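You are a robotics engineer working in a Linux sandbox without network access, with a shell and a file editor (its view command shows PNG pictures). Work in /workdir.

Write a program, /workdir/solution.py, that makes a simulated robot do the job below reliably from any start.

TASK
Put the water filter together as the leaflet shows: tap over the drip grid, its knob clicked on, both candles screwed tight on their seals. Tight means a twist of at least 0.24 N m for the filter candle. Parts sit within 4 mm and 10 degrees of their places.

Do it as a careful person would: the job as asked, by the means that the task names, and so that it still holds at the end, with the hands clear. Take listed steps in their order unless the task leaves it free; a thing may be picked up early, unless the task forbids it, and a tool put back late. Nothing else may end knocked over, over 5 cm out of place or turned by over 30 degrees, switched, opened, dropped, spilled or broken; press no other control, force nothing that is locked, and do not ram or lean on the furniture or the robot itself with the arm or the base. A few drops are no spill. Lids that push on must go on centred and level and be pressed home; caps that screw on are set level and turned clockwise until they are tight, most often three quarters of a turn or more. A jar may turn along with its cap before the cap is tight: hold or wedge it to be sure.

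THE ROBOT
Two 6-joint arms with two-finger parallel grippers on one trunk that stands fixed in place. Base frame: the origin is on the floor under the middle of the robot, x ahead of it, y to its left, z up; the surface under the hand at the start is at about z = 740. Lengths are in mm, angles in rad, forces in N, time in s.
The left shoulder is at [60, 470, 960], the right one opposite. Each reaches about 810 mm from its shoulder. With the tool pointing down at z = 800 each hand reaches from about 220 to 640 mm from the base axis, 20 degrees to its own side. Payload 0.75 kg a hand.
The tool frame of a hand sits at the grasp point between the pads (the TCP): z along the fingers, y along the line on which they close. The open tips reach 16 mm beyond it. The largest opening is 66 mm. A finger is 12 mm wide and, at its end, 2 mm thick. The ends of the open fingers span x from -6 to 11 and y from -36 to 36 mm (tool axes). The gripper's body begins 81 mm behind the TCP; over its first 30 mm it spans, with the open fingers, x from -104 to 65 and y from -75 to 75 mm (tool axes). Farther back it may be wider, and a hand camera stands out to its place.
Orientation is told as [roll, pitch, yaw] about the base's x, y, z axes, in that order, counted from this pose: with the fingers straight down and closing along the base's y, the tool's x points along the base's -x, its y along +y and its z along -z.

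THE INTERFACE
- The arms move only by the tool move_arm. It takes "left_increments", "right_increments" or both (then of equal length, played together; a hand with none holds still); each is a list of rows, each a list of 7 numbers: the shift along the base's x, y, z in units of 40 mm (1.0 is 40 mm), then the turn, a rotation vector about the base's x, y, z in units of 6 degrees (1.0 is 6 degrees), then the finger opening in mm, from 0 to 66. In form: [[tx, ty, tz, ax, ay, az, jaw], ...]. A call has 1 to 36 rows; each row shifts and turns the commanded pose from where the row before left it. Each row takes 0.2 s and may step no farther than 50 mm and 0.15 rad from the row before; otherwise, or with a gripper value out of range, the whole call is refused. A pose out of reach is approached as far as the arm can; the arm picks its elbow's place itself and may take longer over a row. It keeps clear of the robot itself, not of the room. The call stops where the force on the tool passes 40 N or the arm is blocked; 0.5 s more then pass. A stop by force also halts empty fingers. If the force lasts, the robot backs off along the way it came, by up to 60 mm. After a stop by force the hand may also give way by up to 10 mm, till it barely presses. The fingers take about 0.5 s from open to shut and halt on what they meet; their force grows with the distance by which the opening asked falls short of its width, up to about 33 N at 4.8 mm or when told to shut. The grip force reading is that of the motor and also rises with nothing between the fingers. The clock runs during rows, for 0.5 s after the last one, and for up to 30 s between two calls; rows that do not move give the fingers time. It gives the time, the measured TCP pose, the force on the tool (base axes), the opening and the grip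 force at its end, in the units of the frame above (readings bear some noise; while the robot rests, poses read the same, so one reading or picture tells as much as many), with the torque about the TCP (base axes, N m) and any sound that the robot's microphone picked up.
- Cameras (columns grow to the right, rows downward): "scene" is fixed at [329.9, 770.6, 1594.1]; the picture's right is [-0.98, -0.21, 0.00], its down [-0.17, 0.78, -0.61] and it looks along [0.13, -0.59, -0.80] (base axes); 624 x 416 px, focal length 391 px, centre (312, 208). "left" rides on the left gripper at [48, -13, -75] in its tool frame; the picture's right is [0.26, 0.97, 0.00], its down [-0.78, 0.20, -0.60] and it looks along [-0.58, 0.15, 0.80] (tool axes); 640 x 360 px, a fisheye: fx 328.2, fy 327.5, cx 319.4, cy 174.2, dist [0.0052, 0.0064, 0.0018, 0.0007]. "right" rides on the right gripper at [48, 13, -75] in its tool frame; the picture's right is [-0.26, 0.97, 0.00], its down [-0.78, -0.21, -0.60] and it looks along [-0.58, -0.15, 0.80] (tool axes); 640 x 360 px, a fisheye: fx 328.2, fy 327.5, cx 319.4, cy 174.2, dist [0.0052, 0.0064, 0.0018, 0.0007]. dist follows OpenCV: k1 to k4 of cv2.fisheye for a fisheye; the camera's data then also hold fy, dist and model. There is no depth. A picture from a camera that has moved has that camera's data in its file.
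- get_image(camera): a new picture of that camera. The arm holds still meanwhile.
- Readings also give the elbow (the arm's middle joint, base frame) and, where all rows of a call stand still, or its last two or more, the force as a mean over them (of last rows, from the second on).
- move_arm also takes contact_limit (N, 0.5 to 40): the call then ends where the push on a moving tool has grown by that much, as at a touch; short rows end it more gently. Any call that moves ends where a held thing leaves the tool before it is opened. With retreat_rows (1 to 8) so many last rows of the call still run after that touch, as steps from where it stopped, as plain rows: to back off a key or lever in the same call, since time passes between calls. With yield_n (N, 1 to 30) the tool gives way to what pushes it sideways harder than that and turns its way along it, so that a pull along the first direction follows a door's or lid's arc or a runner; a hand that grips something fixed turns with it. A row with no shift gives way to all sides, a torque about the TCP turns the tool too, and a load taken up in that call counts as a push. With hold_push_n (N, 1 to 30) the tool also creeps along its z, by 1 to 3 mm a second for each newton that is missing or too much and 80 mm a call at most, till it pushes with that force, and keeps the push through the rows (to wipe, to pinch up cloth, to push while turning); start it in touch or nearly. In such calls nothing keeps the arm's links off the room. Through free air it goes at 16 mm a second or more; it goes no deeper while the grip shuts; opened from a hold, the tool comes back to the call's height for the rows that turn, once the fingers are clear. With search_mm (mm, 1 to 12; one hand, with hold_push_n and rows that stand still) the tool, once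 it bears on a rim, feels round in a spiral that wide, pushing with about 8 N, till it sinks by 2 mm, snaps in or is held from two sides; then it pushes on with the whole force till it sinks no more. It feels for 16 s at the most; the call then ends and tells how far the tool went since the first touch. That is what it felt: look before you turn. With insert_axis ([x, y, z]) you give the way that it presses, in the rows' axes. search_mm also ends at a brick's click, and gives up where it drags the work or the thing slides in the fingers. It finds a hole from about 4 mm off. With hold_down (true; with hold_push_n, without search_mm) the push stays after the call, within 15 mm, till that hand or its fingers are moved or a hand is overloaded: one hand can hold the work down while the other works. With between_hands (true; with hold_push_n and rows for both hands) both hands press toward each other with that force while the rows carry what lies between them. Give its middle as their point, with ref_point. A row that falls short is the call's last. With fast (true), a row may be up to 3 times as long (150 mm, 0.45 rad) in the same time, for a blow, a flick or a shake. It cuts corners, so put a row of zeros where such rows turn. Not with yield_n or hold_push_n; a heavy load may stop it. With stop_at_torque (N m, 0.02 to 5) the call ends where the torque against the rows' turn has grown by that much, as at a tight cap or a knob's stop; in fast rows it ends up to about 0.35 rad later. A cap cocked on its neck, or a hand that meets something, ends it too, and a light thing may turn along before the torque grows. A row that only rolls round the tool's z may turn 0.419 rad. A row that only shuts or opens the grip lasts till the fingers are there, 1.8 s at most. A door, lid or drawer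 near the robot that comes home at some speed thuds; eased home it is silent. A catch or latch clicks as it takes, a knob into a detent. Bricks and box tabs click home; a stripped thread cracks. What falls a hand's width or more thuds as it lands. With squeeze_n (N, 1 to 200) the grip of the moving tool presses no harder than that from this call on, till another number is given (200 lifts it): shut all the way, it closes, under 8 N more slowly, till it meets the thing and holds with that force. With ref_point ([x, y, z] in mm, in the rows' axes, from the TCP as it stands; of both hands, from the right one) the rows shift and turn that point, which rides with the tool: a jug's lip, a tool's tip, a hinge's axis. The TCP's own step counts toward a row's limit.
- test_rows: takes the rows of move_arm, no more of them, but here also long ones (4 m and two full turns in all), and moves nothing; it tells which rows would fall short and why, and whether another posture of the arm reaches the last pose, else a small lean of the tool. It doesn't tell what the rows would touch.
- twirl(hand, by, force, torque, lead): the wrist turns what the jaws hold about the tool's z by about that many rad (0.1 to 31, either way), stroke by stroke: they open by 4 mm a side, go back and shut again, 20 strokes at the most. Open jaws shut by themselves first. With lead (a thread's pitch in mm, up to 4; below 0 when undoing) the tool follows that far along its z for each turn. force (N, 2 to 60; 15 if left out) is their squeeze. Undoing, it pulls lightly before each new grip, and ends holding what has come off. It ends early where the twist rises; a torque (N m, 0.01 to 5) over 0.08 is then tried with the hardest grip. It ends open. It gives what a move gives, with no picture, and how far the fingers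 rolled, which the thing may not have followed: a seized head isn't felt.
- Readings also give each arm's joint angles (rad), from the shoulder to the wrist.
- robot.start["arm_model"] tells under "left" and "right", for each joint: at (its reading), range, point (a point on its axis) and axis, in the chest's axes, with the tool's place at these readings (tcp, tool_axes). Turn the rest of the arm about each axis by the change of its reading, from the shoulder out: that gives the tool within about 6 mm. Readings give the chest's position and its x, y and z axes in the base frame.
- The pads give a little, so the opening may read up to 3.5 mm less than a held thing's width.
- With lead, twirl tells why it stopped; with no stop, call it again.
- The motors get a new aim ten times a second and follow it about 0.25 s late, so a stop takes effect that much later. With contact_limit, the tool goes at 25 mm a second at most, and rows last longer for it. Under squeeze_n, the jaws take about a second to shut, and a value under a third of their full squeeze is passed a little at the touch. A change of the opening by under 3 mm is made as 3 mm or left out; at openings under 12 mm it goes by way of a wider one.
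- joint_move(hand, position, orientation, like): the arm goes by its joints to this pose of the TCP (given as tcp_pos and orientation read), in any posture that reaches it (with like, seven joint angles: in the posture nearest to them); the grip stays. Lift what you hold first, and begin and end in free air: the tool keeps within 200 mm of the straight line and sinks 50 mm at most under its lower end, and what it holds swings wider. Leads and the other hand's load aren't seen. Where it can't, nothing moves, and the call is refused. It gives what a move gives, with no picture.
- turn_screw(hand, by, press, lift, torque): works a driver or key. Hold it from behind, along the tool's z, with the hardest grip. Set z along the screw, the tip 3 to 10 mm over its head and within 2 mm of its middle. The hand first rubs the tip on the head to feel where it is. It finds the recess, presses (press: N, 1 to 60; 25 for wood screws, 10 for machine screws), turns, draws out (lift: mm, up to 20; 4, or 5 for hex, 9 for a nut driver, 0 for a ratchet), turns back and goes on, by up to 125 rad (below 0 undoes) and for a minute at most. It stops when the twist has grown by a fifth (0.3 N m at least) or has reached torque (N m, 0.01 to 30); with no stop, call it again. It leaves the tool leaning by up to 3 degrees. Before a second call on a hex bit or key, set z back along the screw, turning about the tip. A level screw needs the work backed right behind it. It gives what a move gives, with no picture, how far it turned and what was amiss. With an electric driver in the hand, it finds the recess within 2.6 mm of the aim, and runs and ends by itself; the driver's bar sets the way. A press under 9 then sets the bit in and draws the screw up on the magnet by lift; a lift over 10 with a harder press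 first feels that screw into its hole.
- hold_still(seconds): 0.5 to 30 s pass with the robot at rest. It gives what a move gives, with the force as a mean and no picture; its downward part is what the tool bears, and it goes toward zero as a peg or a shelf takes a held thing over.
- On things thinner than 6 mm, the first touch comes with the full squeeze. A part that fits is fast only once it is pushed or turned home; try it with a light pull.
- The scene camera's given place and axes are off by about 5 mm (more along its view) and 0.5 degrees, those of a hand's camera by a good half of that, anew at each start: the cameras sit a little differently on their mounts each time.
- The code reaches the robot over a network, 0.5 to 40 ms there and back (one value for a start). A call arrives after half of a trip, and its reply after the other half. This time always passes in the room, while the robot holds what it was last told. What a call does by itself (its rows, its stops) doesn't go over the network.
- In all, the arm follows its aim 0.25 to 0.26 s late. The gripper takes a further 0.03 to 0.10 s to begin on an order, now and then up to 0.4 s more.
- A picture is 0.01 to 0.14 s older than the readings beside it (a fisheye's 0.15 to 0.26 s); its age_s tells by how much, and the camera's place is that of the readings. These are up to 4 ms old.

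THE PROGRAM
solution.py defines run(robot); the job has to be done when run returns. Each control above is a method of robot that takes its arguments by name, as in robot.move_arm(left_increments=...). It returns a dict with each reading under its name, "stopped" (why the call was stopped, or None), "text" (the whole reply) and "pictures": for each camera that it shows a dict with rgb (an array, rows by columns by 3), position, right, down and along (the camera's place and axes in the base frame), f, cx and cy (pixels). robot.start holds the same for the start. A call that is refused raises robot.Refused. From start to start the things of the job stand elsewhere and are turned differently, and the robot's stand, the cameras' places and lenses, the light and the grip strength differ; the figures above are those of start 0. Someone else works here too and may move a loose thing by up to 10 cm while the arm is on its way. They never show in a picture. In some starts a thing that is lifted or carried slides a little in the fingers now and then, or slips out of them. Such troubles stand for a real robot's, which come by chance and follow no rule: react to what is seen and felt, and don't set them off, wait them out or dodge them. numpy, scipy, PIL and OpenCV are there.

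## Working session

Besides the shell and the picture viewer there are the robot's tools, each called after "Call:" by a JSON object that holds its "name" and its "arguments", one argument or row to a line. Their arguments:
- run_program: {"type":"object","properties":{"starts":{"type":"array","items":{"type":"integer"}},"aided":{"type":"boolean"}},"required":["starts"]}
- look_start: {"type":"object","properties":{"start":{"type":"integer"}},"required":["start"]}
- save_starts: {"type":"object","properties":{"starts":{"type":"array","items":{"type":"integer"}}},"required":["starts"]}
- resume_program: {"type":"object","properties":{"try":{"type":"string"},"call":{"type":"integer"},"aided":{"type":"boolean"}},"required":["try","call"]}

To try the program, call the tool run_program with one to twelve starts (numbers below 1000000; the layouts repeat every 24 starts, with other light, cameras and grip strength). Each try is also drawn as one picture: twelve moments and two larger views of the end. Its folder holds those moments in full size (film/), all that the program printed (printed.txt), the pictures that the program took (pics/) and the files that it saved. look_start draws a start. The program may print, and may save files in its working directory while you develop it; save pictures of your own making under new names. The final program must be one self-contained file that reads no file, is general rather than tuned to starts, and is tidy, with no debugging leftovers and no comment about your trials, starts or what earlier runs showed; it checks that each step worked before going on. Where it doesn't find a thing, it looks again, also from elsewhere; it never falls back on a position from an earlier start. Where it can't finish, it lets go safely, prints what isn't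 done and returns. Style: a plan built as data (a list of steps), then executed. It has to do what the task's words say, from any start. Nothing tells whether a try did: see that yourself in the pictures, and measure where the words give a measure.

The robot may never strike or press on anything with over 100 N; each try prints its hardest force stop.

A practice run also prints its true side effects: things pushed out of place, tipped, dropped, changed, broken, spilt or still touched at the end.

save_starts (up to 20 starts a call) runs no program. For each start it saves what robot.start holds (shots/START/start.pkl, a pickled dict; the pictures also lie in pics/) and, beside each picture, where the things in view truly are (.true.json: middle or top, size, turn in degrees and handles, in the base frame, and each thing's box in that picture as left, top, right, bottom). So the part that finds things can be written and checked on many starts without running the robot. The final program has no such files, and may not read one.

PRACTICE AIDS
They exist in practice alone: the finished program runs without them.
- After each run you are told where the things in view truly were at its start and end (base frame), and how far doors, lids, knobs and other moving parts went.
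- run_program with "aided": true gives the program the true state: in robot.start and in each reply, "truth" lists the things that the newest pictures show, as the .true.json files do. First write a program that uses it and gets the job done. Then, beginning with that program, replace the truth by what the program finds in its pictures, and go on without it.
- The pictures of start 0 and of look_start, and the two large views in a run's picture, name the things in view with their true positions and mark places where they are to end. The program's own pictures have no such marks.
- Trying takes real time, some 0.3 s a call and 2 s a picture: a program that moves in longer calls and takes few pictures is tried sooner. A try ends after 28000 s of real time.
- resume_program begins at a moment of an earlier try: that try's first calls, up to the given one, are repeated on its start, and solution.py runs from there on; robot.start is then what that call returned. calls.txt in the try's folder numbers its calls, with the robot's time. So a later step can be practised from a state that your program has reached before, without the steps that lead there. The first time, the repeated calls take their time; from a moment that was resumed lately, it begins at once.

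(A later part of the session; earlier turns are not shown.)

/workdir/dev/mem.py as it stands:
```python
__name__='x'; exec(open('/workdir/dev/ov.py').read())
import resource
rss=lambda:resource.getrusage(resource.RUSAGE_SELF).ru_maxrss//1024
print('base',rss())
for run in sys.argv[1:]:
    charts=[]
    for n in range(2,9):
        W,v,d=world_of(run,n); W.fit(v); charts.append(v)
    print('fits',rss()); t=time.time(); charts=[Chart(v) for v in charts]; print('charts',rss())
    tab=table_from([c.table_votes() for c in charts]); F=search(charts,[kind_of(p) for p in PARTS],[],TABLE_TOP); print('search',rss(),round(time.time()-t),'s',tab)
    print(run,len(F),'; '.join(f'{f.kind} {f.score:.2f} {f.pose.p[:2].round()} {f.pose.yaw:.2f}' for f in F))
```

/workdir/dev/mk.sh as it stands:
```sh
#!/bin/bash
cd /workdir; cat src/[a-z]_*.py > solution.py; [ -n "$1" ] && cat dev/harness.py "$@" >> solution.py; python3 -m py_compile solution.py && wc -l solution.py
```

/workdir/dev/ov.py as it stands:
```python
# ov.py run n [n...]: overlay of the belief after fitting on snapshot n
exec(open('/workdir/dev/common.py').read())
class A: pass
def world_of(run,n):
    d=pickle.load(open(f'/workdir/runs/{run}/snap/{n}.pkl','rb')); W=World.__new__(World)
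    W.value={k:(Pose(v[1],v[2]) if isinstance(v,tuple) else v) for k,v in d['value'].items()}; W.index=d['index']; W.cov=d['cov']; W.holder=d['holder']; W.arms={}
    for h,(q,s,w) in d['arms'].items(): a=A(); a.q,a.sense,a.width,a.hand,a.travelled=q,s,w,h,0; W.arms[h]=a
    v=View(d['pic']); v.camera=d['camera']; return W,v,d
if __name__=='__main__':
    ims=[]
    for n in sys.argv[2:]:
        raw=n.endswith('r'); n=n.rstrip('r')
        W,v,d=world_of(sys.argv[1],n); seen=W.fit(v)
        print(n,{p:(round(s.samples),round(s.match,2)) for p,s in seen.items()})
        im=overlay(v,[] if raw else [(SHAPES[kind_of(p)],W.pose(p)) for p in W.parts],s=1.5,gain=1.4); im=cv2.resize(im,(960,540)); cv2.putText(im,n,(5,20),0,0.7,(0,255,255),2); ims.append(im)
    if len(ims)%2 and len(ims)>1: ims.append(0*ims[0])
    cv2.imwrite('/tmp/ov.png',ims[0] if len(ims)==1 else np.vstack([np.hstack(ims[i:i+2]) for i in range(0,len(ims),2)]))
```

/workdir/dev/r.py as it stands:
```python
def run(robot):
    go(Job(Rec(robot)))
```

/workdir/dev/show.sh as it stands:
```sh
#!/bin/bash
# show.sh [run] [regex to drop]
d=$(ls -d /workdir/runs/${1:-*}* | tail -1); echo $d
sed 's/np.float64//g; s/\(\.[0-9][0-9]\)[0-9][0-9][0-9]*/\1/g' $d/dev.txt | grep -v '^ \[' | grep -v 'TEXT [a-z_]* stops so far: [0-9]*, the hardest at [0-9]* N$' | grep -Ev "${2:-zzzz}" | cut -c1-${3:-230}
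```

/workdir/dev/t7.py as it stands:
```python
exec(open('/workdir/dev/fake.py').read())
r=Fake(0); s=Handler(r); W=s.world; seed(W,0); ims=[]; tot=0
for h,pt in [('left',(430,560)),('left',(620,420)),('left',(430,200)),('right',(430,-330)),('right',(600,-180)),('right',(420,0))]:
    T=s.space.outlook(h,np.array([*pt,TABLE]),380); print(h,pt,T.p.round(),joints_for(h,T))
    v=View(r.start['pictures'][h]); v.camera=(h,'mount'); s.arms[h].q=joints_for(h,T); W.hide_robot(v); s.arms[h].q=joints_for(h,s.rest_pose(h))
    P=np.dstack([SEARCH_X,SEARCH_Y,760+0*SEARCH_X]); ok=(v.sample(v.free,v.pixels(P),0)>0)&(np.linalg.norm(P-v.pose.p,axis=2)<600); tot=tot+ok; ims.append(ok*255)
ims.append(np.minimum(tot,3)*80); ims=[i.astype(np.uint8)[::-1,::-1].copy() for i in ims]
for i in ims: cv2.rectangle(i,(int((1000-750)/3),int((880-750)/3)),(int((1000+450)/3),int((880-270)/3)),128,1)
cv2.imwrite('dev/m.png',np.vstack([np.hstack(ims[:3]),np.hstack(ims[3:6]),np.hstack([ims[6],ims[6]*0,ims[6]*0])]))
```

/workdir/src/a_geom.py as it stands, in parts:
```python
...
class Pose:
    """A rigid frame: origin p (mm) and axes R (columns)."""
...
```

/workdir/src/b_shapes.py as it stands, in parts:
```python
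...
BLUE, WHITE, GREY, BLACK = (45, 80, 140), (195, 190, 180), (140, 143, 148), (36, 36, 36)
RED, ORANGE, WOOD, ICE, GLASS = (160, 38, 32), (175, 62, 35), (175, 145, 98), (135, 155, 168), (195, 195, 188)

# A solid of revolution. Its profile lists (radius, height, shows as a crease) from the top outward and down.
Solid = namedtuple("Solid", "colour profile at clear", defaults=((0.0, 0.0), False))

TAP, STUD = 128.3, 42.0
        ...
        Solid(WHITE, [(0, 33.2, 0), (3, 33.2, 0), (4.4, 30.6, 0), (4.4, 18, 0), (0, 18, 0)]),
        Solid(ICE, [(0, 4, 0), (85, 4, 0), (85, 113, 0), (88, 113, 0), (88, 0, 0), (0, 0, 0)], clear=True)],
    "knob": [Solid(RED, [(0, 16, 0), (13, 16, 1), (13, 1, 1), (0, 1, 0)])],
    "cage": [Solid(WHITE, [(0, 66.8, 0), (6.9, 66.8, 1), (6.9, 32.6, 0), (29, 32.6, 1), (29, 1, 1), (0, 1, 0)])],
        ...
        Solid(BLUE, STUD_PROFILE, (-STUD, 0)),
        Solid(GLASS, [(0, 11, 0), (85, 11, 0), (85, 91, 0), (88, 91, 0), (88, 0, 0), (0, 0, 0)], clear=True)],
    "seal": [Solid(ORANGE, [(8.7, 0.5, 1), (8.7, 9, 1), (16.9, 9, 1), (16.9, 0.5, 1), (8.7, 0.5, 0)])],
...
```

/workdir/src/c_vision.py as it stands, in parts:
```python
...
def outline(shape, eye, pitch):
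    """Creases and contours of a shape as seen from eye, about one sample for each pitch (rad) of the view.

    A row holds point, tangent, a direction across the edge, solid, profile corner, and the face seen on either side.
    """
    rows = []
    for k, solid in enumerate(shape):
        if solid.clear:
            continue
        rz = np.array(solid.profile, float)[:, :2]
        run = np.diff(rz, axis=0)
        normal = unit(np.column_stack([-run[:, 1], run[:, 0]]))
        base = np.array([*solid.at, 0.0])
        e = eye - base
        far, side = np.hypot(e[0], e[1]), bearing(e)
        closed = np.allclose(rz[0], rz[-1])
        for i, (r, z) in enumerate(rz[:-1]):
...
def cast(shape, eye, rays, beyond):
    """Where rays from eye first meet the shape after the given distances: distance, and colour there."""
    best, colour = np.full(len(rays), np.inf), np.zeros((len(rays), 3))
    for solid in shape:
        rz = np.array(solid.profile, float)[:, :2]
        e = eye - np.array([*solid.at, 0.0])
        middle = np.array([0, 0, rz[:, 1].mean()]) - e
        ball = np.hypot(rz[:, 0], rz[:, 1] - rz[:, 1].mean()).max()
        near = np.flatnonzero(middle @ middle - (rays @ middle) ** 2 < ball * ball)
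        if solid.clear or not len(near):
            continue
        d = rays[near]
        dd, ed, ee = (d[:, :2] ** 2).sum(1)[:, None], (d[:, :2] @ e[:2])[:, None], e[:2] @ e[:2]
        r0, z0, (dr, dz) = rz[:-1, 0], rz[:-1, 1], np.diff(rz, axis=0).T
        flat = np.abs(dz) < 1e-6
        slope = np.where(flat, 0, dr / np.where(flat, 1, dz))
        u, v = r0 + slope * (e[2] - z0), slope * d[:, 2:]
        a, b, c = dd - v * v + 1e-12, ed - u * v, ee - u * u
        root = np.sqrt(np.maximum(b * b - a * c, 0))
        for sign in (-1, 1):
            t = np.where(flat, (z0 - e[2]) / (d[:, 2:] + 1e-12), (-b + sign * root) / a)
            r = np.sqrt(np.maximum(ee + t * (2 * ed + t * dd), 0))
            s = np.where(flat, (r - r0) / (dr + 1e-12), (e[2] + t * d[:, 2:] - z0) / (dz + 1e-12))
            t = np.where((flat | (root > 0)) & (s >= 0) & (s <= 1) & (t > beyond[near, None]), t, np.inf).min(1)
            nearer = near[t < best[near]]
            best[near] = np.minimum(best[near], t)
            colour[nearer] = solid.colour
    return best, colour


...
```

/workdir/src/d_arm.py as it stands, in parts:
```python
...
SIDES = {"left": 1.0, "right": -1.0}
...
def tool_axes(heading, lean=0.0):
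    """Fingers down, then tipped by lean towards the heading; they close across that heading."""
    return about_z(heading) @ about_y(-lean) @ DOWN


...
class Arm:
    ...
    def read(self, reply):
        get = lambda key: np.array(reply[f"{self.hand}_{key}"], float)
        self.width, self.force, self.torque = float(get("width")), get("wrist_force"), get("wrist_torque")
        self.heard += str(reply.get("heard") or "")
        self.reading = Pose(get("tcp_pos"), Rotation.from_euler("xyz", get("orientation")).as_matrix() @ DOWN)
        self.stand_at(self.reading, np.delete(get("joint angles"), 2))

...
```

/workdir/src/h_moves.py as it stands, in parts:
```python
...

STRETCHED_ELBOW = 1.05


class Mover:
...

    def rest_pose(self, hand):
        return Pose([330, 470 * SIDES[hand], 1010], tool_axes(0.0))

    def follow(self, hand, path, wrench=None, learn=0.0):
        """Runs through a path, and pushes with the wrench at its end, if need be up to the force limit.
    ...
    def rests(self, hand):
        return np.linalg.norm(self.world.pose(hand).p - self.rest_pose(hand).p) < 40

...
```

View /tmp/ov.png

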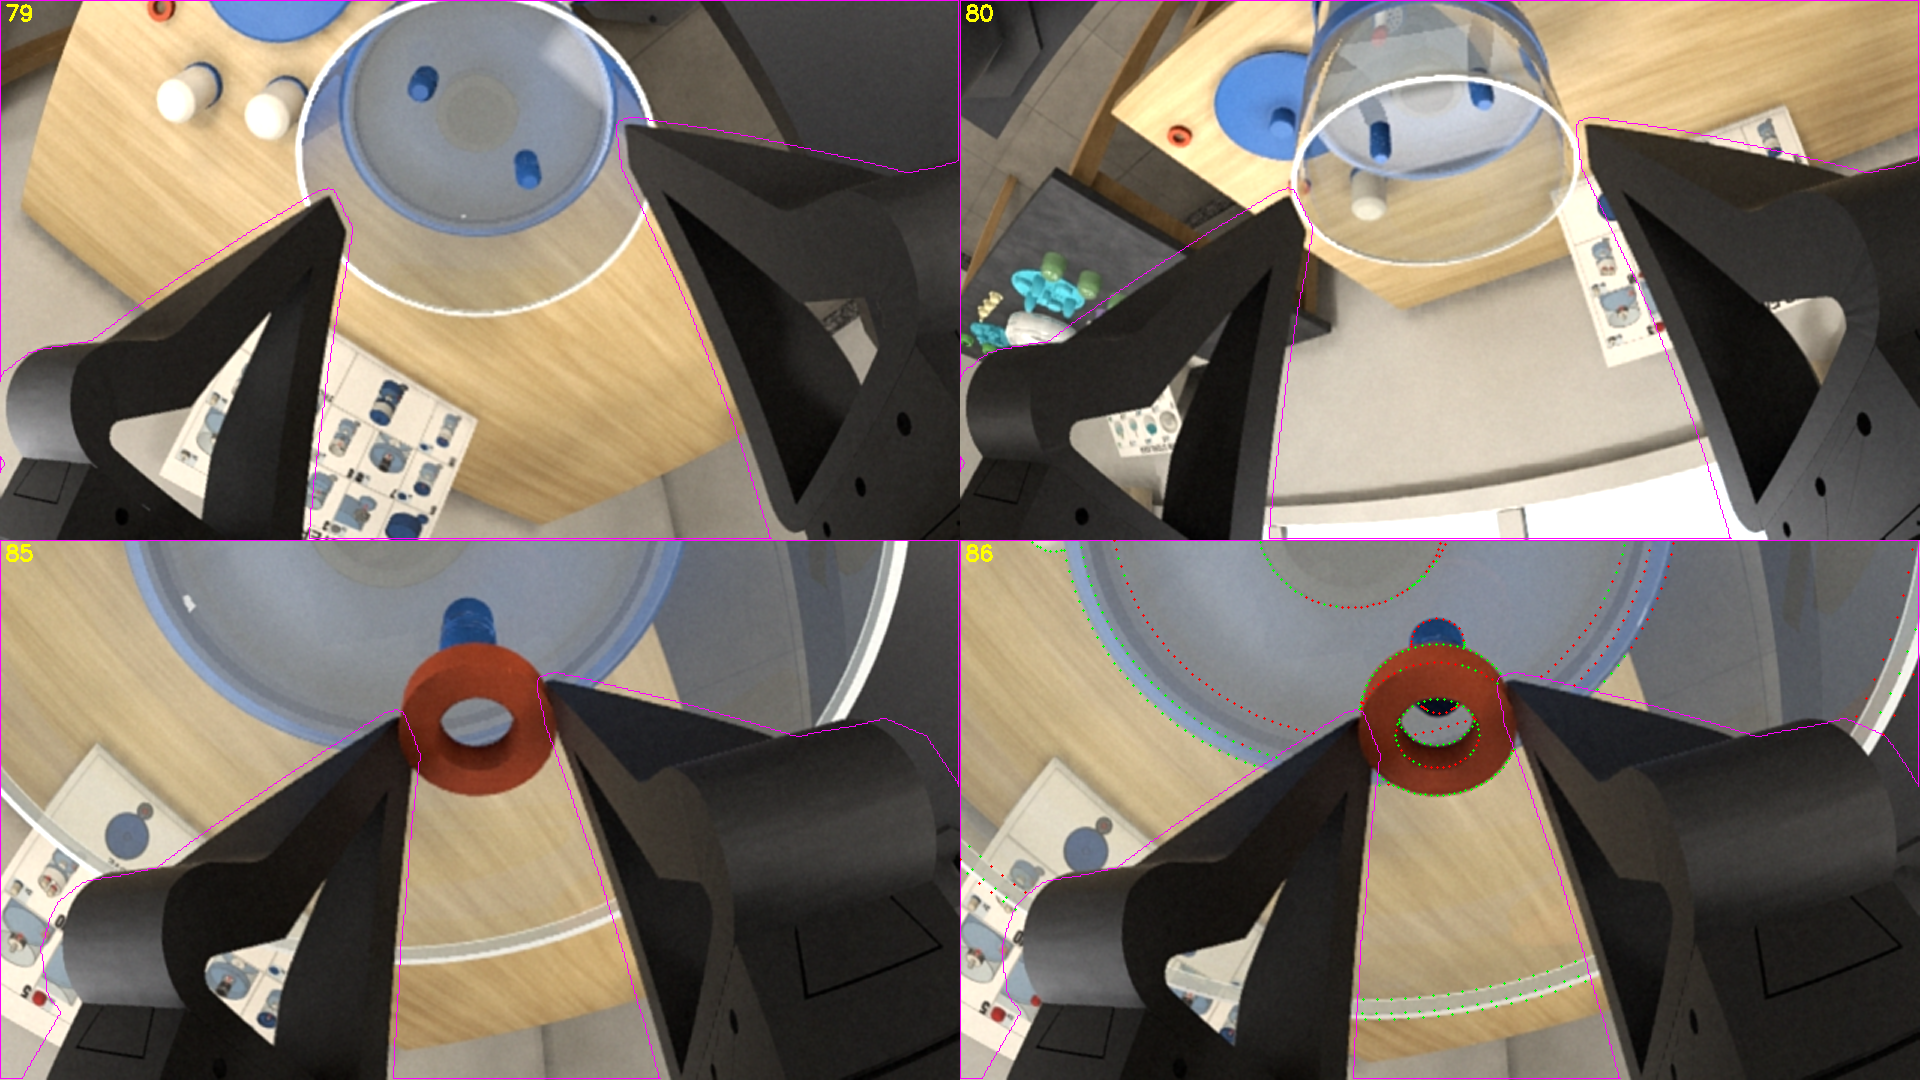

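```bash
cd /workdir && cp -r src /tmp/src_bak4 && python3 - <<'E'
import re
def sub(f,a,b):
    s=open(f).read(); assert s.count(a)==1,(f,a,s.count(a)); open(f,'w').write(s.replace(a,b))
sub('src/b_shapes.py','''RED, ORANGE, WOOD, ICE, GLASS = (160, 38, 32), (175, 62, 35), (175, 145, 98), (135, 155, 168), (195, 195, 188)

# A solid of revolution. Its profile lists (radius, height, shows as a crease) from the top outward and down.
Solid = namedtuple("Solid", "colour profile at clear", defaults=((0.0, 0.0), False))
''','''RED, ORANGE, WOOD = (160, 38, 32), (175, 62, 35), (175, 145, 98)
ICE, GLASS, HAZE = (135, 155, 168), (195, 195, 188), (118, 124, 132)

# A solid of revolution. Its profile lists (radius, height, shows as a crease) from the top outward and down.
# A hazy one shows no edges but hides what is behind it; a clear one does neither.
Solid = namedtuple("Solid", "colour profile at look", defaults=((0.0, 0.0), "opaque"))
''')
sub('src/b_shapes.py','(88, 0, 0), (0, 0, 0)], clear=True)],\n    "knob"','(88, 0, 0), (0, 0, 0)], look="clear")],\n    "knob"')
sub('src/b_shapes.py','''        Solid(GLASS, [(0, 11, 0), (85, 11, 0), (85, 91, 0), (88, 91, 0), (88, 0, 0), (0, 0, 0)], clear=True)],''',
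'''        Solid(GLASS, [(85, 0, 0), (85, 91, 0), (88, 91, 0), (88, 0, 0), (85, 0, 0)], look="clear"),
        Solid(HAZE, [(0, 10.5, 0), (83, 10.5, 0), (83, 0, 0), (0, 0, 0)], look="hazy")],''')
sub('src/c_vision.py','        if solid.clear:\n','        if solid.look != "opaque":\n')
sub('src/c_vision.py','if solid.clear or not len(near):','if solid.look == "clear" or not len(near):')
sub('src/h_moves.py','''        return Pose([330, 470 * SIDES[hand], 1010], tool_axes(0.0))
''','''        return RESTS[hand]
''')
sub('src/h_moves.py','''STRETCHED_ELBOW = 1.05
''','''STRETCHED_ELBOW = 1.05
RESTS = {"left": Pose([206, 697, 1010], tool_axes(1.0)), "right": Pose([330, -470, 1010], tool_axes(0.0))}
''')
s=open('src/h_moves.py').read()
s=s.replace('''    def rest_pose(self, hand):
        return RESTS[hand]

''','').replace('self.rest_pose(hand)','RESTS[hand]')
open('src/h_moves.py','w').write(s)
E
grep -n "clear\b" dev/*.py | head; grep -n rest_pose -r src dev | head; OMP_NUM_THREADS=1 python3 dev/ov.py 023_start19 79 80 85 86; dev/show.sh 023_start19 'mv |roll' 260 | grep -E 'STUDY|FAULT|STEP'
```

```text
dev/t7.py:5:    v=View(r.start['pictures'][h]); v.camera=(h,'mount'); s.arms[h].q=joints_for(h,T); W.hide_robot(v); s.arms[h].q=joints_for(h,s.rest_pose(h))
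dev/t4.py:14:    for h in ('right','left'): s.arms[h].reset(joints_for(h,s.rest_pose(h)))
dev/x1.py:3:        for h in ('right','left'): s.arms[h].reset(joints_for(h,s.rest_pose(h)))
79 {'candle tank': (331, np.float64(0.72)), 'dish': (110, np.float64(0.77)), 'candle 2': (38, np.float64(0.7)), 'candle 1': (32, np.float64(0.59)), 'lid': (28, np.float64(0.87)), 'seal 1': (20, np.float64(0.84)), 'stand': (9, np.float64(0.47))}
80 {'candle tank': (342, np.float64(0.72)), 'dish': (130, np.float64(0.6)), 'lid': (59, np.float64(0.74)), 'seal 2': (25, np.float64(0.69)), 'candle 2': (22, np.float64(0.61)), 'stand': (17, np.float64(0.45)), 'seal 1': (16, np.float64(0.51))}
85 {'seal 1': (126, np.float64(0.69)), 'candle tank': (121, np.float64(0.66)), 'dish': (49, np.float64(0.76))}
86 {'seal 1': (126, np.float64(0.66)), 'candle tank': (95, np.float64(0.57)), 'dish': (49, np.float64(0.63)), 'candle 1': (4, np.float64(0.8))}
   0 #0 STEP 0 find the parts clock 
1037 #18 STEP 1 lay the drip grid in the tray clock 
1121 #39 STUDY grid left
1124 #40 FAULT grid 0.22 [ 1.  -1.2] tilt 0.006 yaw 177.6
1124 #40 STEP 2 draw the stand within reach of both hands clock 
1427 #129 STUDY stand left
1436 #131 STEP 3 set the tap tank on the stand, its tap over the grid clock 
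1519 #151 STUDY tap tank left
1525 #153 FAULT tap tank 0.41 [ 1.9 -0.3] tilt 0.004 yaw -1.0
1525 #153 STEP 4 click the knob on the tap clock 
1643 #184 STEP 5 set the stone cage in the tap tank clock 
1717 #206 STUDY cage right
1720 #207 FAULT cage 0.50 [ 1.2 -0.5] tilt 0.028 yaw 179.8
1720 #207 STEP 6 set the middle dish on the tap tank clock 
1819 #229 STUDY dish left
1827 #231 FAULT dish 0.35 [ 1.6 -1.2] tilt 0.004 yaw 29.0
1827 #231 STEP 7 hang the cartridge in the dish clock 
1874 #244 STUDY dish right
1986 #271 STUDY cartridge left
1989 #272 FAULT cartridge 0.32 [ 1.5 -0.8] tilt 0.006 yaw 164.6
1989 #272 STEP 8 set the candle tank on the dish clock 
2074 #291 STUDY candle tank right
2107 #299 FAULT candle tank 0.29 [ 1.3 -0.1] tilt 0.002 yaw -86.6
2107 #299 STEP 9 put a seal on the first stud clock 
2200 #322 STUDY seal 1 right
2203 #323 FAULT seal 1 0.22 [ 1.  -0.4] tilt 0.010 yaw -135.1
2203 #323 STEP 10 put a seal on the second stud clock 
2308 #345 STUDY seal 2 right
2312 #346 FAULT seal 2 0.11 [ 0.5 -0.6] tilt 0.006 yaw -105.1
2312 #346 STEP 11 set a candle on the first stud clock 
2393 #364 STUDY candle 1 right
2396 #365 FAULT candle 1 0.28 [ 0.6 10.2] tilt 0.002 yaw -164.4
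2396 #365 STEP 12 screw the first candle tight clock 
2677 #416 STEP 13 set a candle on the second stud clock 
2745 #433 STUDY candle 2 right
2749 #434 FAULT candle 2 0.12 [0.3 9.6] tilt 0.004 yaw -150.1
2749 #434 STEP 14 screw the second candle tight clock 
3028 #485 STEP 15 put the lid on clock 
3143 #505 STUDY lid right
3152 #507 FAULT lid 0.46 [1.  1.6] tilt 0.001 yaw 179.1
3152 #507 STEP 16 take the hands away clock 
```

View /tmp/ov.png

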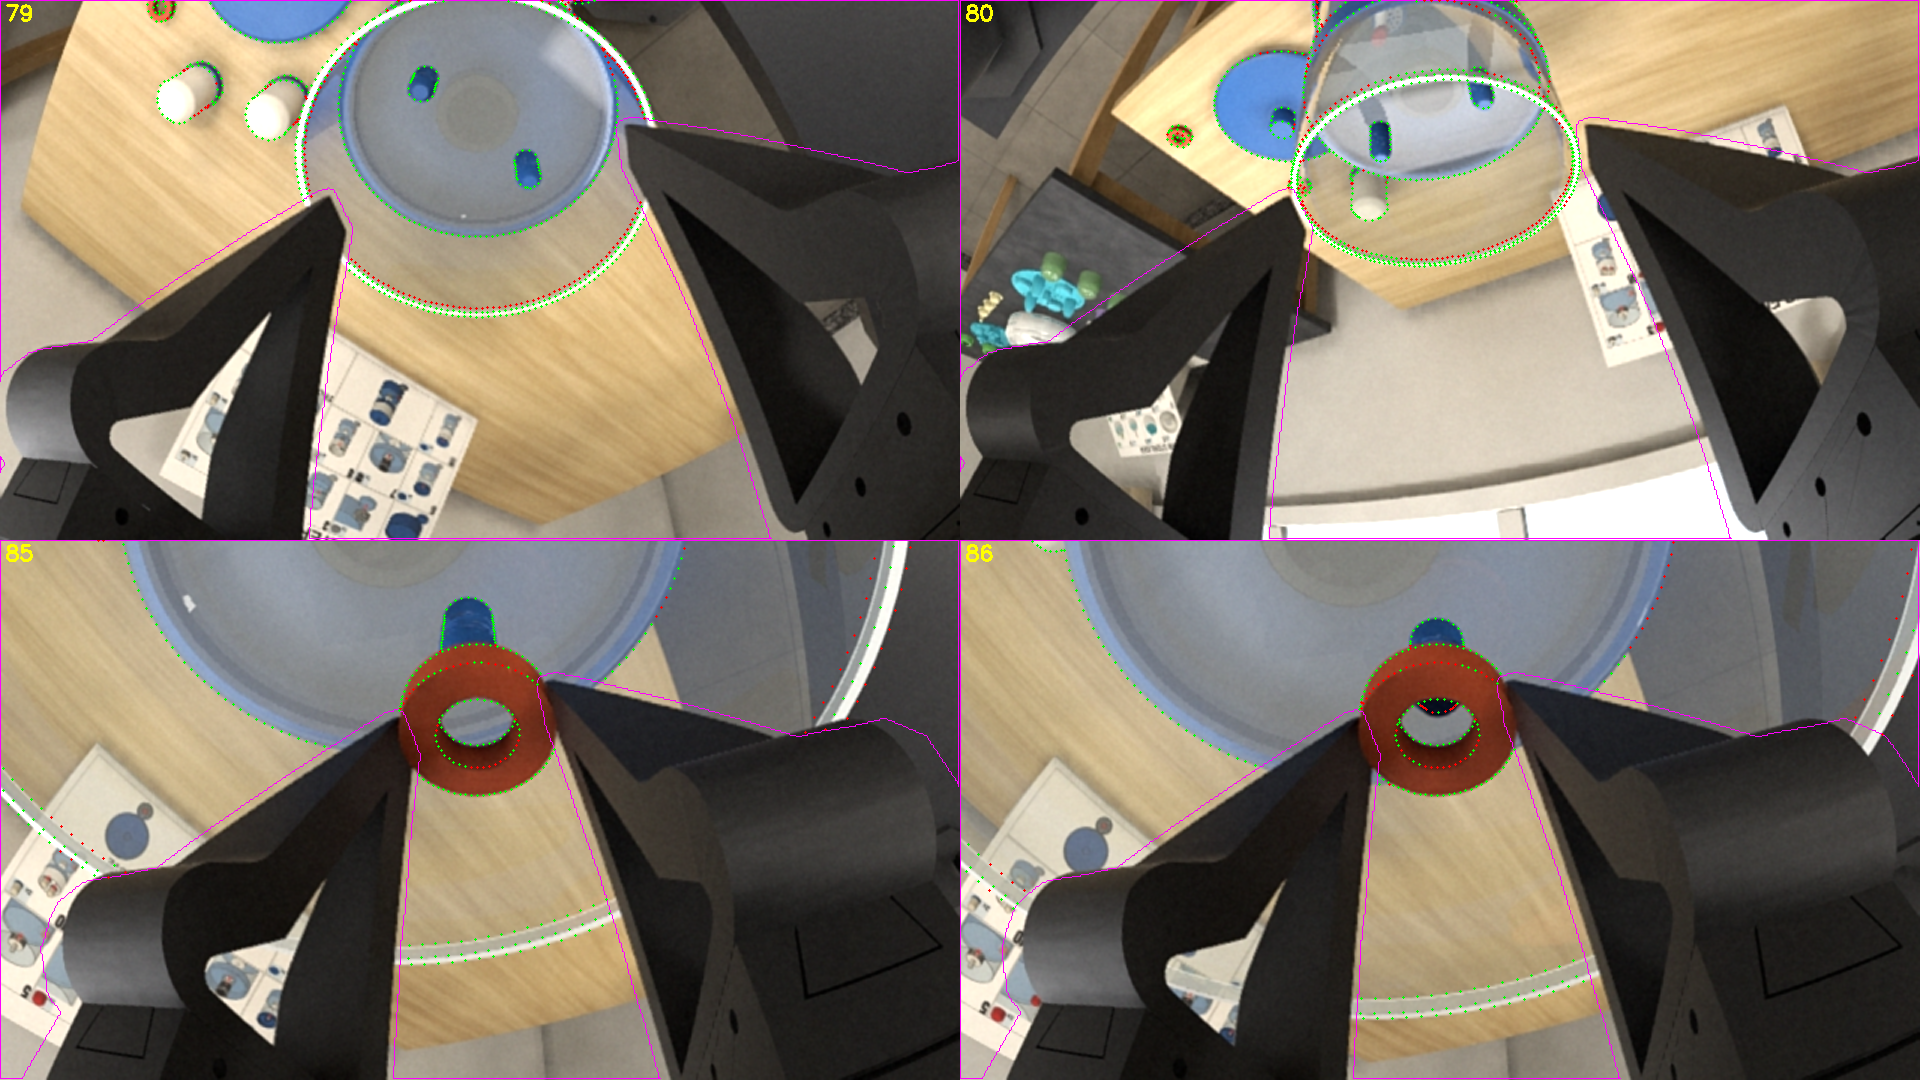

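```bash
cd /workdir && sed -i 's/s.rest_pose(h)/RESTS[h]/' dev/t4.py dev/t7.py dev/x1.py && cat dev/t4.py && (OMP_NUM_THREADS=1 timeout 500 python3 dev/t4.py 0 14 18 > /tmp/t4a.txt 2>&1 &  OMP_NUM_THREADS=1 timeout 500 python3 dev/mem.py 023_start19 > /tmp/mem.txt 2>&1; wait; tail -30 /tmp/t4a.txt; cat /tmp/mem.txt)
```

```text
exec(open('/workdir/dev/fake.py').read())
_route=Space.route
def route(self,hand,goal):
    legs=_route(self,hand,goal); W=self.world; p=W.held_by(hand); A=W.arms[hand]
    qs=sum(legs,[])
    if qs:
        c=self.clearance(hand,[W.links(hand,q).tool for q in qs],max(A.width,A.jaw),p and (kind_of(p),W.value[p]))
        e=min(self.clearance(hand,[t],max(A.width,A.jaw),p and (kind_of(p),W.value[p])) for t in (W.pose(hand),goal))
        if c<min(e-2,10): print('  tight',hand,p,W.pose(hand).p.round(),goal.p.round(),round(c),round(e))
    return legs
Space.route=route
for shot in map(int,sys.argv[1:]):
    r=Fake(shot); s=Job(r); r.job=s; W=s.world; seed(W,shot); s.room.table=TABLES.get(shot%24,Table(285,-548,750)); t=time.time()
    for h in ('right','left'): s.arms[h].reset(joints_for(h,RESTS[h]))
    out=[]
    for st in PLAN[1:]:
        e=s.carry_out(st); out.append(f'{r.n}'+(f'/{r.short}' if r.short else ''))
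        if e: print('GIVE UP',st.text); break
    print('==',shot,' '.join(out),round(time.time()-t),flush=True)
== 0 13 85 98 117 131 146 158 172 187 203 215 264 276 325 337 339 46
== 14 13 144 157 177 191 206 218 232 247 262 274 323 335 384 411 413 81
== 18 13 95 108 128 143 158 170 184 199 215 227 276 287 336 348 350 41
base 94
fits 128
charts 162
search 180 40 s Table(front=286.0, right=-550.0, left=752.0)
023_start19 13 stand 0.59 [626.  82.] -3.05; tap tank 0.56 [682. 348.] -3.10; dish 0.60 [424. 466.] 0.00; candle tank 0.60 [ 662. -155.] 1.55; lid 0.75 [ 417. -302.] 0.00; grid 0.71 [365. 178.] -0.00; knob 0.67 [369. 285.] -0.00; cage 0.70 [448. 296.] -0.00; cartridge 0.58 [712. 497.] -0.00; seal 0.65 [ 418. -143.] 0.00; seal 0.50 [385. -20.] -0.00; candle 0.63 [ 608. -347.] -0.00; candle 0.55 [ 510. -122.] 0.00
```

```bash
cd /workdir && dev/mk.sh dev/x3.py dev/r.py
```

```text
2266 solution.py
```

Call:
{"name": "run_program", "arguments": {
  "starts": [10,11,12,13,14,15,16,18],
  "aided": true
}}

```text
start 10: the program ran to its end; ended at 1227 s after 565 calls; force stops 0; side effects: none; picture: runs/024_start10/film.png
truly, at the start (base frame, mm): filter stand middle [587.0, 89.0, 776.0], turned -99.0 degrees; drip grid middle [379.0, 74.0, 749.0], turned 79.0 degrees; tap tank middle [668.0, 317.0, 799.0], turned -89.0 degrees; stone cage middle [467.0, 289.0, 774.0], turned 77.0 degrees; middle dish middle [429.0, 507.0, 756.0], turned 102.0 degrees; carbon cartridge middle [615.0, 515.0, 765.0], turned 97.0 degrees; candle tank middle [661.0, -147.0, 788.0], turned -101.0 degrees; filter lid middle [406.0, -227.0, 762.0], turned 92.0 degrees; rubber seal middle [348.0, -7.0, 744.0], turned 100.0 degrees; rubber seal middle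 [410.0, -20.0, 744.0], turned 99.0 degrees; tap knob middle [385.0, 216.0, 749.0], turned 99.0 degrees; filter candle middle [479.0, -90.0, 776.0], turned 93.0 degrees; filter candle middle [604.0, -310.0, 776.0], turned 57.0 degrees
truly, at the end (base frame, mm): filter stand middle [340.0, -125.0, 776.0], turned -97.0 degrees; drip grid middle [247.0, -114.0, 755.0], turned 94.0 degrees; tap tank middle [347.0, -127.0, 861.0], turned -96.0 degrees; stone cage middle [373.0, -131.0, 848.0], turned 48.0 degrees; middle dish middle [372.0, -130.0, 928.0], turned -47.0 degrees; carbon cartridge middle [372.0, -130.0, 909.0], turned 97.0 degrees; candle tank middle [371.0, -131.0, 983.0], turned -97.0 degrees; filter lid middle [370.0, -131.0, 1045.0], turned 91.0 degrees; tap knob middle [246.0, -116.0, 859.0], turned 130.0 degrees; filter candle middle [376.0, -89.0, 992.0], turned 50.0 degrees
Trouble in 'set a candle on the first stud': the right hand was stopped in row 7 (right hand): the held thing left the tool; the commanded pose is now the measured one

start 11: the program ran to its end; ended at 1092 s after 518 calls; force stops 0; side effects: none; picture: runs/024_start11/film.png
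truly, at the start (base frame, mm): filter stand middle [564.0, 60.0, 776.0], turned -87.0 degrees; drip grid middle [370.0, 124.0, 749.0], turned 112.0 degrees; tap tank middle [668.0, 315.0, 799.0], turned -92.0 degrees; stone cage middle [475.0, 273.0, 774.0], turned 71.0 degrees; middle dish middle [421.0, 480.0, 756.0], turned 106.0 degrees; carbon cartridge middle [700.0, 521.0, 765.0], turned 111.0 degrees; candle tank middle [679.0, -154.0, 788.0], turned -94.0 degrees; filter lid middle [422.0, -261.0, 762.0], turned 91.0 degrees; rubber seal middle [352.0, 8.0, 744.0], turned 69.0 degrees; rubber seal middle [375.0, -100.0, 744.0], turned 62.0 degrees; tap knob middle [384.0, 239.0, 749.0], turned 109.0 degrees; filter candle middle [450.0, -107.0, 776.0], turned 77.0 degrees; filter candle middle [574.0, -324.0, 776.0], turned 85.0 degrees
truly, at the end (base frame, mm): filter stand middle [349.0, -134.0, 776.0], turned -92.0 degrees; drip grid middle [255.0, -132.0, 755.0], turned 119.0 degrees; tap tank middle [359.0, -133.0, 861.0], turned -93.0 degrees; stone cage middle [385.0, -135.0, 848.0], turned 70.0 degrees; middle dish middle [386.0, -134.0, 928.0], turned -60.0 degrees; carbon cartridge middle [386.0, -135.0, 909.0], turned 79.0 degrees; candle tank middle [386.0, -136.0, 983.0], turned -91.0 degrees; filter lid middle [386.0, -136.0, 1045.0], turned 90.0 degrees; tap knob middle [257.0, -129.0, 859.0], turned 140.0 degrees; filter candle middle [385.0, -178.0, 992.0], turned 87.0 degrees
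Trouble in 'set the tap tank on the stand, its tap over the grid': the tap tank is not where it was

start 12: the program ran to its end; ended at 1106 s after 522 calls; force stops 0; side effects: none; picture: runs/024_start12/film.png
truly, at the start (base frame, mm): filter stand middle [599.0, 105.0, 776.0], turned -76.0 degrees; drip grid middle [383.0, 177.0, 749.0], turned 90.0 degrees; tap tank middle [656.0, 337.0, 799.0], turned -93.0 degrees; stone cage middle [483.0, 319.0, 774.0], turned 71.0 degrees; middle dish middle [414.0, 503.0, 756.0], turned 90.0 degrees; carbon cartridge middle [623.0, 483.0, 765.0], turned 93.0 degrees; candle tank middle [664.0, -149.0, 788.0], turned -82.0 degrees; filter lid middle [443.0, -279.0, 762.0], turned 91.0 degrees; rubber seal middle [389.0, 75.0, 744.0], turned 76.0 degrees; rubber seal middle [367.0, -49.0, 744.0], turned 53.0 degrees; tap knob middle [399.0, 267.0, 749.0], turned 69.0 degrees; filter candle middle [471.0, -92.0, 776.0], turned 90.0 degrees; filter candle middle [581.0, -299.0, 776.0], turned 83.0 degrees
truly, at the end (base frame, mm): filter stand middle [354.0, -136.0, 776.0], turned -77.0 degrees; drip grid middle [262.0, -158.0, 755.0], turned 87.0 degrees; tap tank middle [361.0, -134.0, 861.0], turned -76.0 degrees; stone cage middle [386.0, -127.0, 848.0], turned 56.0 degrees; middle dish middle [385.0, -127.0, 928.0], turned -75.0 degrees; carbon cartridge middle [384.0, -126.0, 909.0], turned 91.0 degrees; candle tank middle [384.0, -127.0, 983.0], turned -75.0 degrees; filter lid middle [385.0, -127.0, 1045.0], turned 90.0 degrees; rubber seal middle [395.0, -166.0, 951.0], turned 119.0 degrees; tap knob middle [262.0, -157.0, 859.0], turned 119.0 degrees; filter candle middle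 [395.0, -167.0, 992.0], turned 126.0 degrees; filter candle middle [373.0, -86.0, 992.0], turned 104.0 degrees
Trouble in 'draw the stand within reach of both hands': the right hand was stopped in row 7 (right hand): the held thing left the tool; the commanded pose is now the measured one

start 13: the program ran to its end; ended at 1098 s after 522 calls; force stops 0; side effects: none; picture: runs/024_start13/film.png
truly, at the start (base frame, mm): filter stand middle [617.0, 102.0, 776.0], turned -99.0 degrees; drip grid middle [353.0, 116.0, 749.0], turned 92.0 degrees; tap tank middle [656.0, 336.0, 799.0], turned -91.0 degrees; stone cage middle [486.0, 289.0, 774.0], turned 115.0 degrees; middle dish middle [401.0, 457.0, 756.0], turned 89.0 degrees; carbon cartridge middle [559.0, 527.0, 765.0], turned 101.0 degrees; candle tank middle [679.0, -158.0, 788.0], turned -94.0 degrees; filter lid middle [445.0, -287.0, 762.0], turned 98.0 degrees; rubber seal middle [368.0, 29.0, 744.0], turned 76.0 degrees; rubber seal middle [395.0, -49.0, 744.0], turned 119.0 degrees; tap knob middle [357.0, 221.0, 749.0], turned 59.0 degrees; filter candle middle [480.0, -92.0, 776.0], turned 107.0 degrees; filter candle middle [599.0, -314.0, 776.0], turned 75.0 degrees
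truly, at the end (base frame, mm): filter stand middle [355.0, -117.0, 776.0], turned -99.0 degrees; drip grid middle [261.0, -102.0, 755.0], turned 91.0 degrees; tap tank middle [362.0, -119.0, 861.0], turned -100.0 degrees; stone cage middle [388.0, -125.0, 848.0], turned 115.0 degrees; middle dish middle [387.0, -125.0, 928.0], turned -61.0 degrees; carbon cartridge middle [388.0, -126.0, 909.0], turned 101.0 degrees; candle tank middle [386.0, -126.0, 983.0], turned -98.0 degrees; filter lid middle [387.0, -127.0, 1045.0], turned 99.0 degrees; tap knob middle [262.0, -101.0, 859.0], turned 104.0 degrees; filter candle middle [380.0, -167.0, 992.0], turned 114.0 degrees; filter candle middle [392.0, -84.0, 992.0], turned 48.0 degrees

start 14: the program ran to its end; ended at 1391 s after 607 calls; force stops 0; side effects: none; picture: runs/024_start14/film.png
truly, at the start (base frame, mm): filter stand middle [561.0, 289.0, 776.0], turned -87.0 degrees; drip grid middle [349.0, 234.0, 749.0], turned 91.0 degrees; tap tank middle [599.0, 495.0, 799.0], turned -90.0 degrees; stone cage middle [397.0, 438.0, 774.0], turned 88.0 degrees; middle dish middle [372.0, 602.0, 756.0], turned 79.0 degrees; carbon cartridge middle [556.0, 672.0, 765.0], turned 108.0 degrees; candle tank middle [616.0, 67.0, 788.0], turned -96.0 degrees; filter lid middle [366.0, -146.0, 762.0], turned 100.0 degrees; rubber seal middle [340.0, 143.0, 744.0], turned 81.0 degrees; rubber seal middle [358.0, 5.0, 744.0], turned 105.0 degrees; tap knob middle [392.0, 315.0, 749.0], turned 115.0 degrees; filter candle middle [466.0, 105.0, 776.0], turned 96.0 degrees; filter candle middle [671.0, -157.0, 776.0], turned 62.0 degrees
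truly, at the end (base frame, mm): filter stand middle [341.0, -138.0, 776.0], turned -86.0 degrees; drip grid middle [247.0, -145.0, 755.0], turned 105.0 degrees; tap tank middle [348.0, -137.0, 861.0], turned -87.0 degrees; stone cage middle [374.0, -136.0, 848.0], turned 73.0 degrees; middle dish middle [373.0, -134.0, 928.0], turned -144.0 degrees; candle tank middle [373.0, -134.0, 983.0], turned -82.0 degrees; filter lid middle [371.0, -135.0, 1045.0], turned 85.0 degrees; filter candle middle [367.0, -92.0, 992.0], turned 4.0 degrees; washed cover middle [360.0, -845.0, 764.0], turned 90.0 degrees
Trouble in 'draw the stand within reach of both hands': the cage is not where it was

start 15: the program ran to its end; ended at 1157 s after 537 calls; force stops 0; side effects: none; picture: runs/024_start15/film.png
truly, at the start (base frame, mm): filter stand middle [595.0, 117.0, 776.0], turned -99.0 degrees; drip grid middle [377.0, 169.0, 749.0], turned 119.0 degrees; tap tank middle [653.0, 343.0, 799.0], turned -88.0 degrees; stone cage middle [485.0, 298.0, 774.0], turned 87.0 degrees; middle dish middle [427.0, 469.0, 756.0], turned 94.0 degrees; carbon cartridge middle [635.0, 490.0, 765.0], turned 72.0 degrees; candle tank middle [643.0, -159.0, 788.0], turned -87.0 degrees; filter lid middle [404.0, -241.0, 762.0], turned 93.0 degrees; rubber seal middle [344.0, 60.0, 744.0], turned 51.0 degrees; rubber seal middle [376.0, -85.0, 744.0], turned 57.0 degrees; tap knob middle [418.0, 243.0, 749.0], turned 100.0 degrees; filter candle middle [482.0, -64.0, 776.0], turned 57.0 degrees; filter candle middle [637.0, -326.0, 776.0], turned 59.0 degrees
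truly, at the end (base frame, mm): filter stand middle [336.0, -130.0, 776.0], turned -105.0 degrees; drip grid middle [244.0, -106.0, 755.0], turned 128.0 degrees; tap tank middle [343.0, -131.0, 861.0], turned -104.0 degrees; stone cage middle [369.0, -138.0, 848.0], turned 68.0 degrees; middle dish middle [369.0, -137.0, 928.0], turned -71.0 degrees; carbon cartridge middle [370.0, -137.0, 909.0], turned 71.0 degrees; candle tank middle [369.0, -138.0, 983.0], turned -102.0 degrees; filter lid middle [371.0, -137.0, 1045.0], turned 93.0 degrees; tap knob middle [245.0, -106.0, 859.0], turned 115.0 degrees; filter candle middle [378.0, -96.0, 992.0], turned 33.0 degrees; filter candle middle [361.0, -179.0, 992.0], turned 81.0 degrees

start 16: the program ran to its end; ended at 1264 s after 594 calls; force stops 0; side effects: none; picture: runs/024_start16/film.png
truly, at the start (base frame, mm): filter stand middle [631.0, 123.0, 776.0], turned -86.0 degrees; drip grid middle [362.0, 188.0, 749.0], turned 74.0 degrees; tap tank middle [660.0, 361.0, 799.0], turned -92.0 degrees; stone cage middle [485.0, 290.0, 774.0], turned 64.0 degrees; middle dish middle [407.0, 453.0, 756.0], turned 88.0 degrees; carbon cartridge middle [638.0, 544.0, 765.0], turned 73.0 degrees; candle tank middle [661.0, -145.0, 788.0], turned -91.0 degrees; filter lid middle [433.0, -254.0, 762.0], turned 94.0 degrees; rubber seal middle [353.0, 43.0, 744.0], turned 69.0 degrees; rubber seal middle [426.0, -30.0, 744.0], turned 55.0 degrees; tap knob middle [408.0, 270.0, 749.0], turned 60.0 degrees; filter candle middle [506.0, -104.0, 776.0], turned 86.0 degrees; filter candle middle [590.0, -303.0, 776.0], turned 98.0 degrees
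truly, at the end (base frame, mm): filter stand middle [338.0, -144.0, 776.0], turned -84.0 degrees; drip grid middle [243.0, -153.0, 755.0], turned 68.0 degrees; tap tank middle [346.0, -142.0, 861.0], turned -84.0 degrees; stone cage middle [373.0, -139.0, 848.0], turned 42.0 degrees; middle dish middle [373.0, -138.0, 928.0], turned -76.0 degrees; carbon cartridge middle [373.0, -138.0, 909.0], turned 70.0 degrees; candle tank middle [373.0, -138.0, 983.0], turned -79.0 degrees; filter lid middle [373.0, -138.0, 1045.0], turned 94.0 degrees; rubber seal middle [381.0, -179.0, 951.0], turned 96.0 degrees; tap knob middle [245.0, -153.0, 859.0], turned 108.0 degrees; filter candle middle [381.0, -179.0, 992.0], turned 111.0 degrees; filter candle middle [364.0, -97.0, 992.0], turned 107.0 degrees

start 18: the program ran to its end; ended at 1246 s after 575 calls; force stops 0; side effects: none; picture: runs/024_start18/film.png
truly, at the start (base frame, mm): filter stand middle [584.0, 140.0, 776.0], turned -102.0 degrees; drip grid middle [378.0, 248.0, 749.0], turned 72.0 degrees; tap tank middle [606.0, 393.0, 799.0], turned -92.0 degrees; stone cage middle [391.0, 344.0, 774.0], turned 71.0 degrees; middle dish middle [374.0, 493.0, 756.0], turned 91.0 degrees; carbon cartridge middle [602.0, 570.0, 765.0], turned 107.0 degrees; candle tank middle [642.0, -105.0, 788.0], turned -92.0 degrees; filter lid middle [389.0, -201.0, 762.0], turned 92.0 degrees; rubber seal middle [305.0, 125.0, 744.0], turned 65.0 degrees; rubber seal middle [281.0, -14.0, 744.0], turned 77.0 degrees; tap knob middle [306.0, 278.0, 749.0], turned 109.0 degrees; filter candle middle [395.0, -47.0, 776.0], turned 86.0 degrees; filter candle middle [533.0, -270.0, 776.0], turned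 83.0 degrees
truly, at the end (base frame, mm): filter stand middle [341.0, -126.0, 776.0], turned -102.0 degrees; drip grid middle [249.0, -106.0, 755.0], turned 71.0 degrees; tap tank middle [348.0, -130.0, 861.0], turned -101.0 degrees; stone cage middle [373.0, -135.0, 848.0], turned 54.0 degrees; middle dish middle [373.0, -136.0, 928.0], turned -121.0 degrees; carbon cartridge middle [373.0, -136.0, 909.0], turned 105.0 degrees; candle tank middle [372.0, -136.0, 983.0], turned -100.0 degrees; filter lid middle [372.0, -138.0, 1045.0], turned 92.0 degrees; tap knob middle [248.0, -110.0, 859.0], turned 172.0 degrees; filter candle middle [380.0, -95.0, 992.0], turned 54.0 degrees; filter candle middle [365.0, -178.0, 992.0], turned 86.0 degrees
Trouble in 'draw the stand within reach of both hands': the candle 1 is not where it was
```

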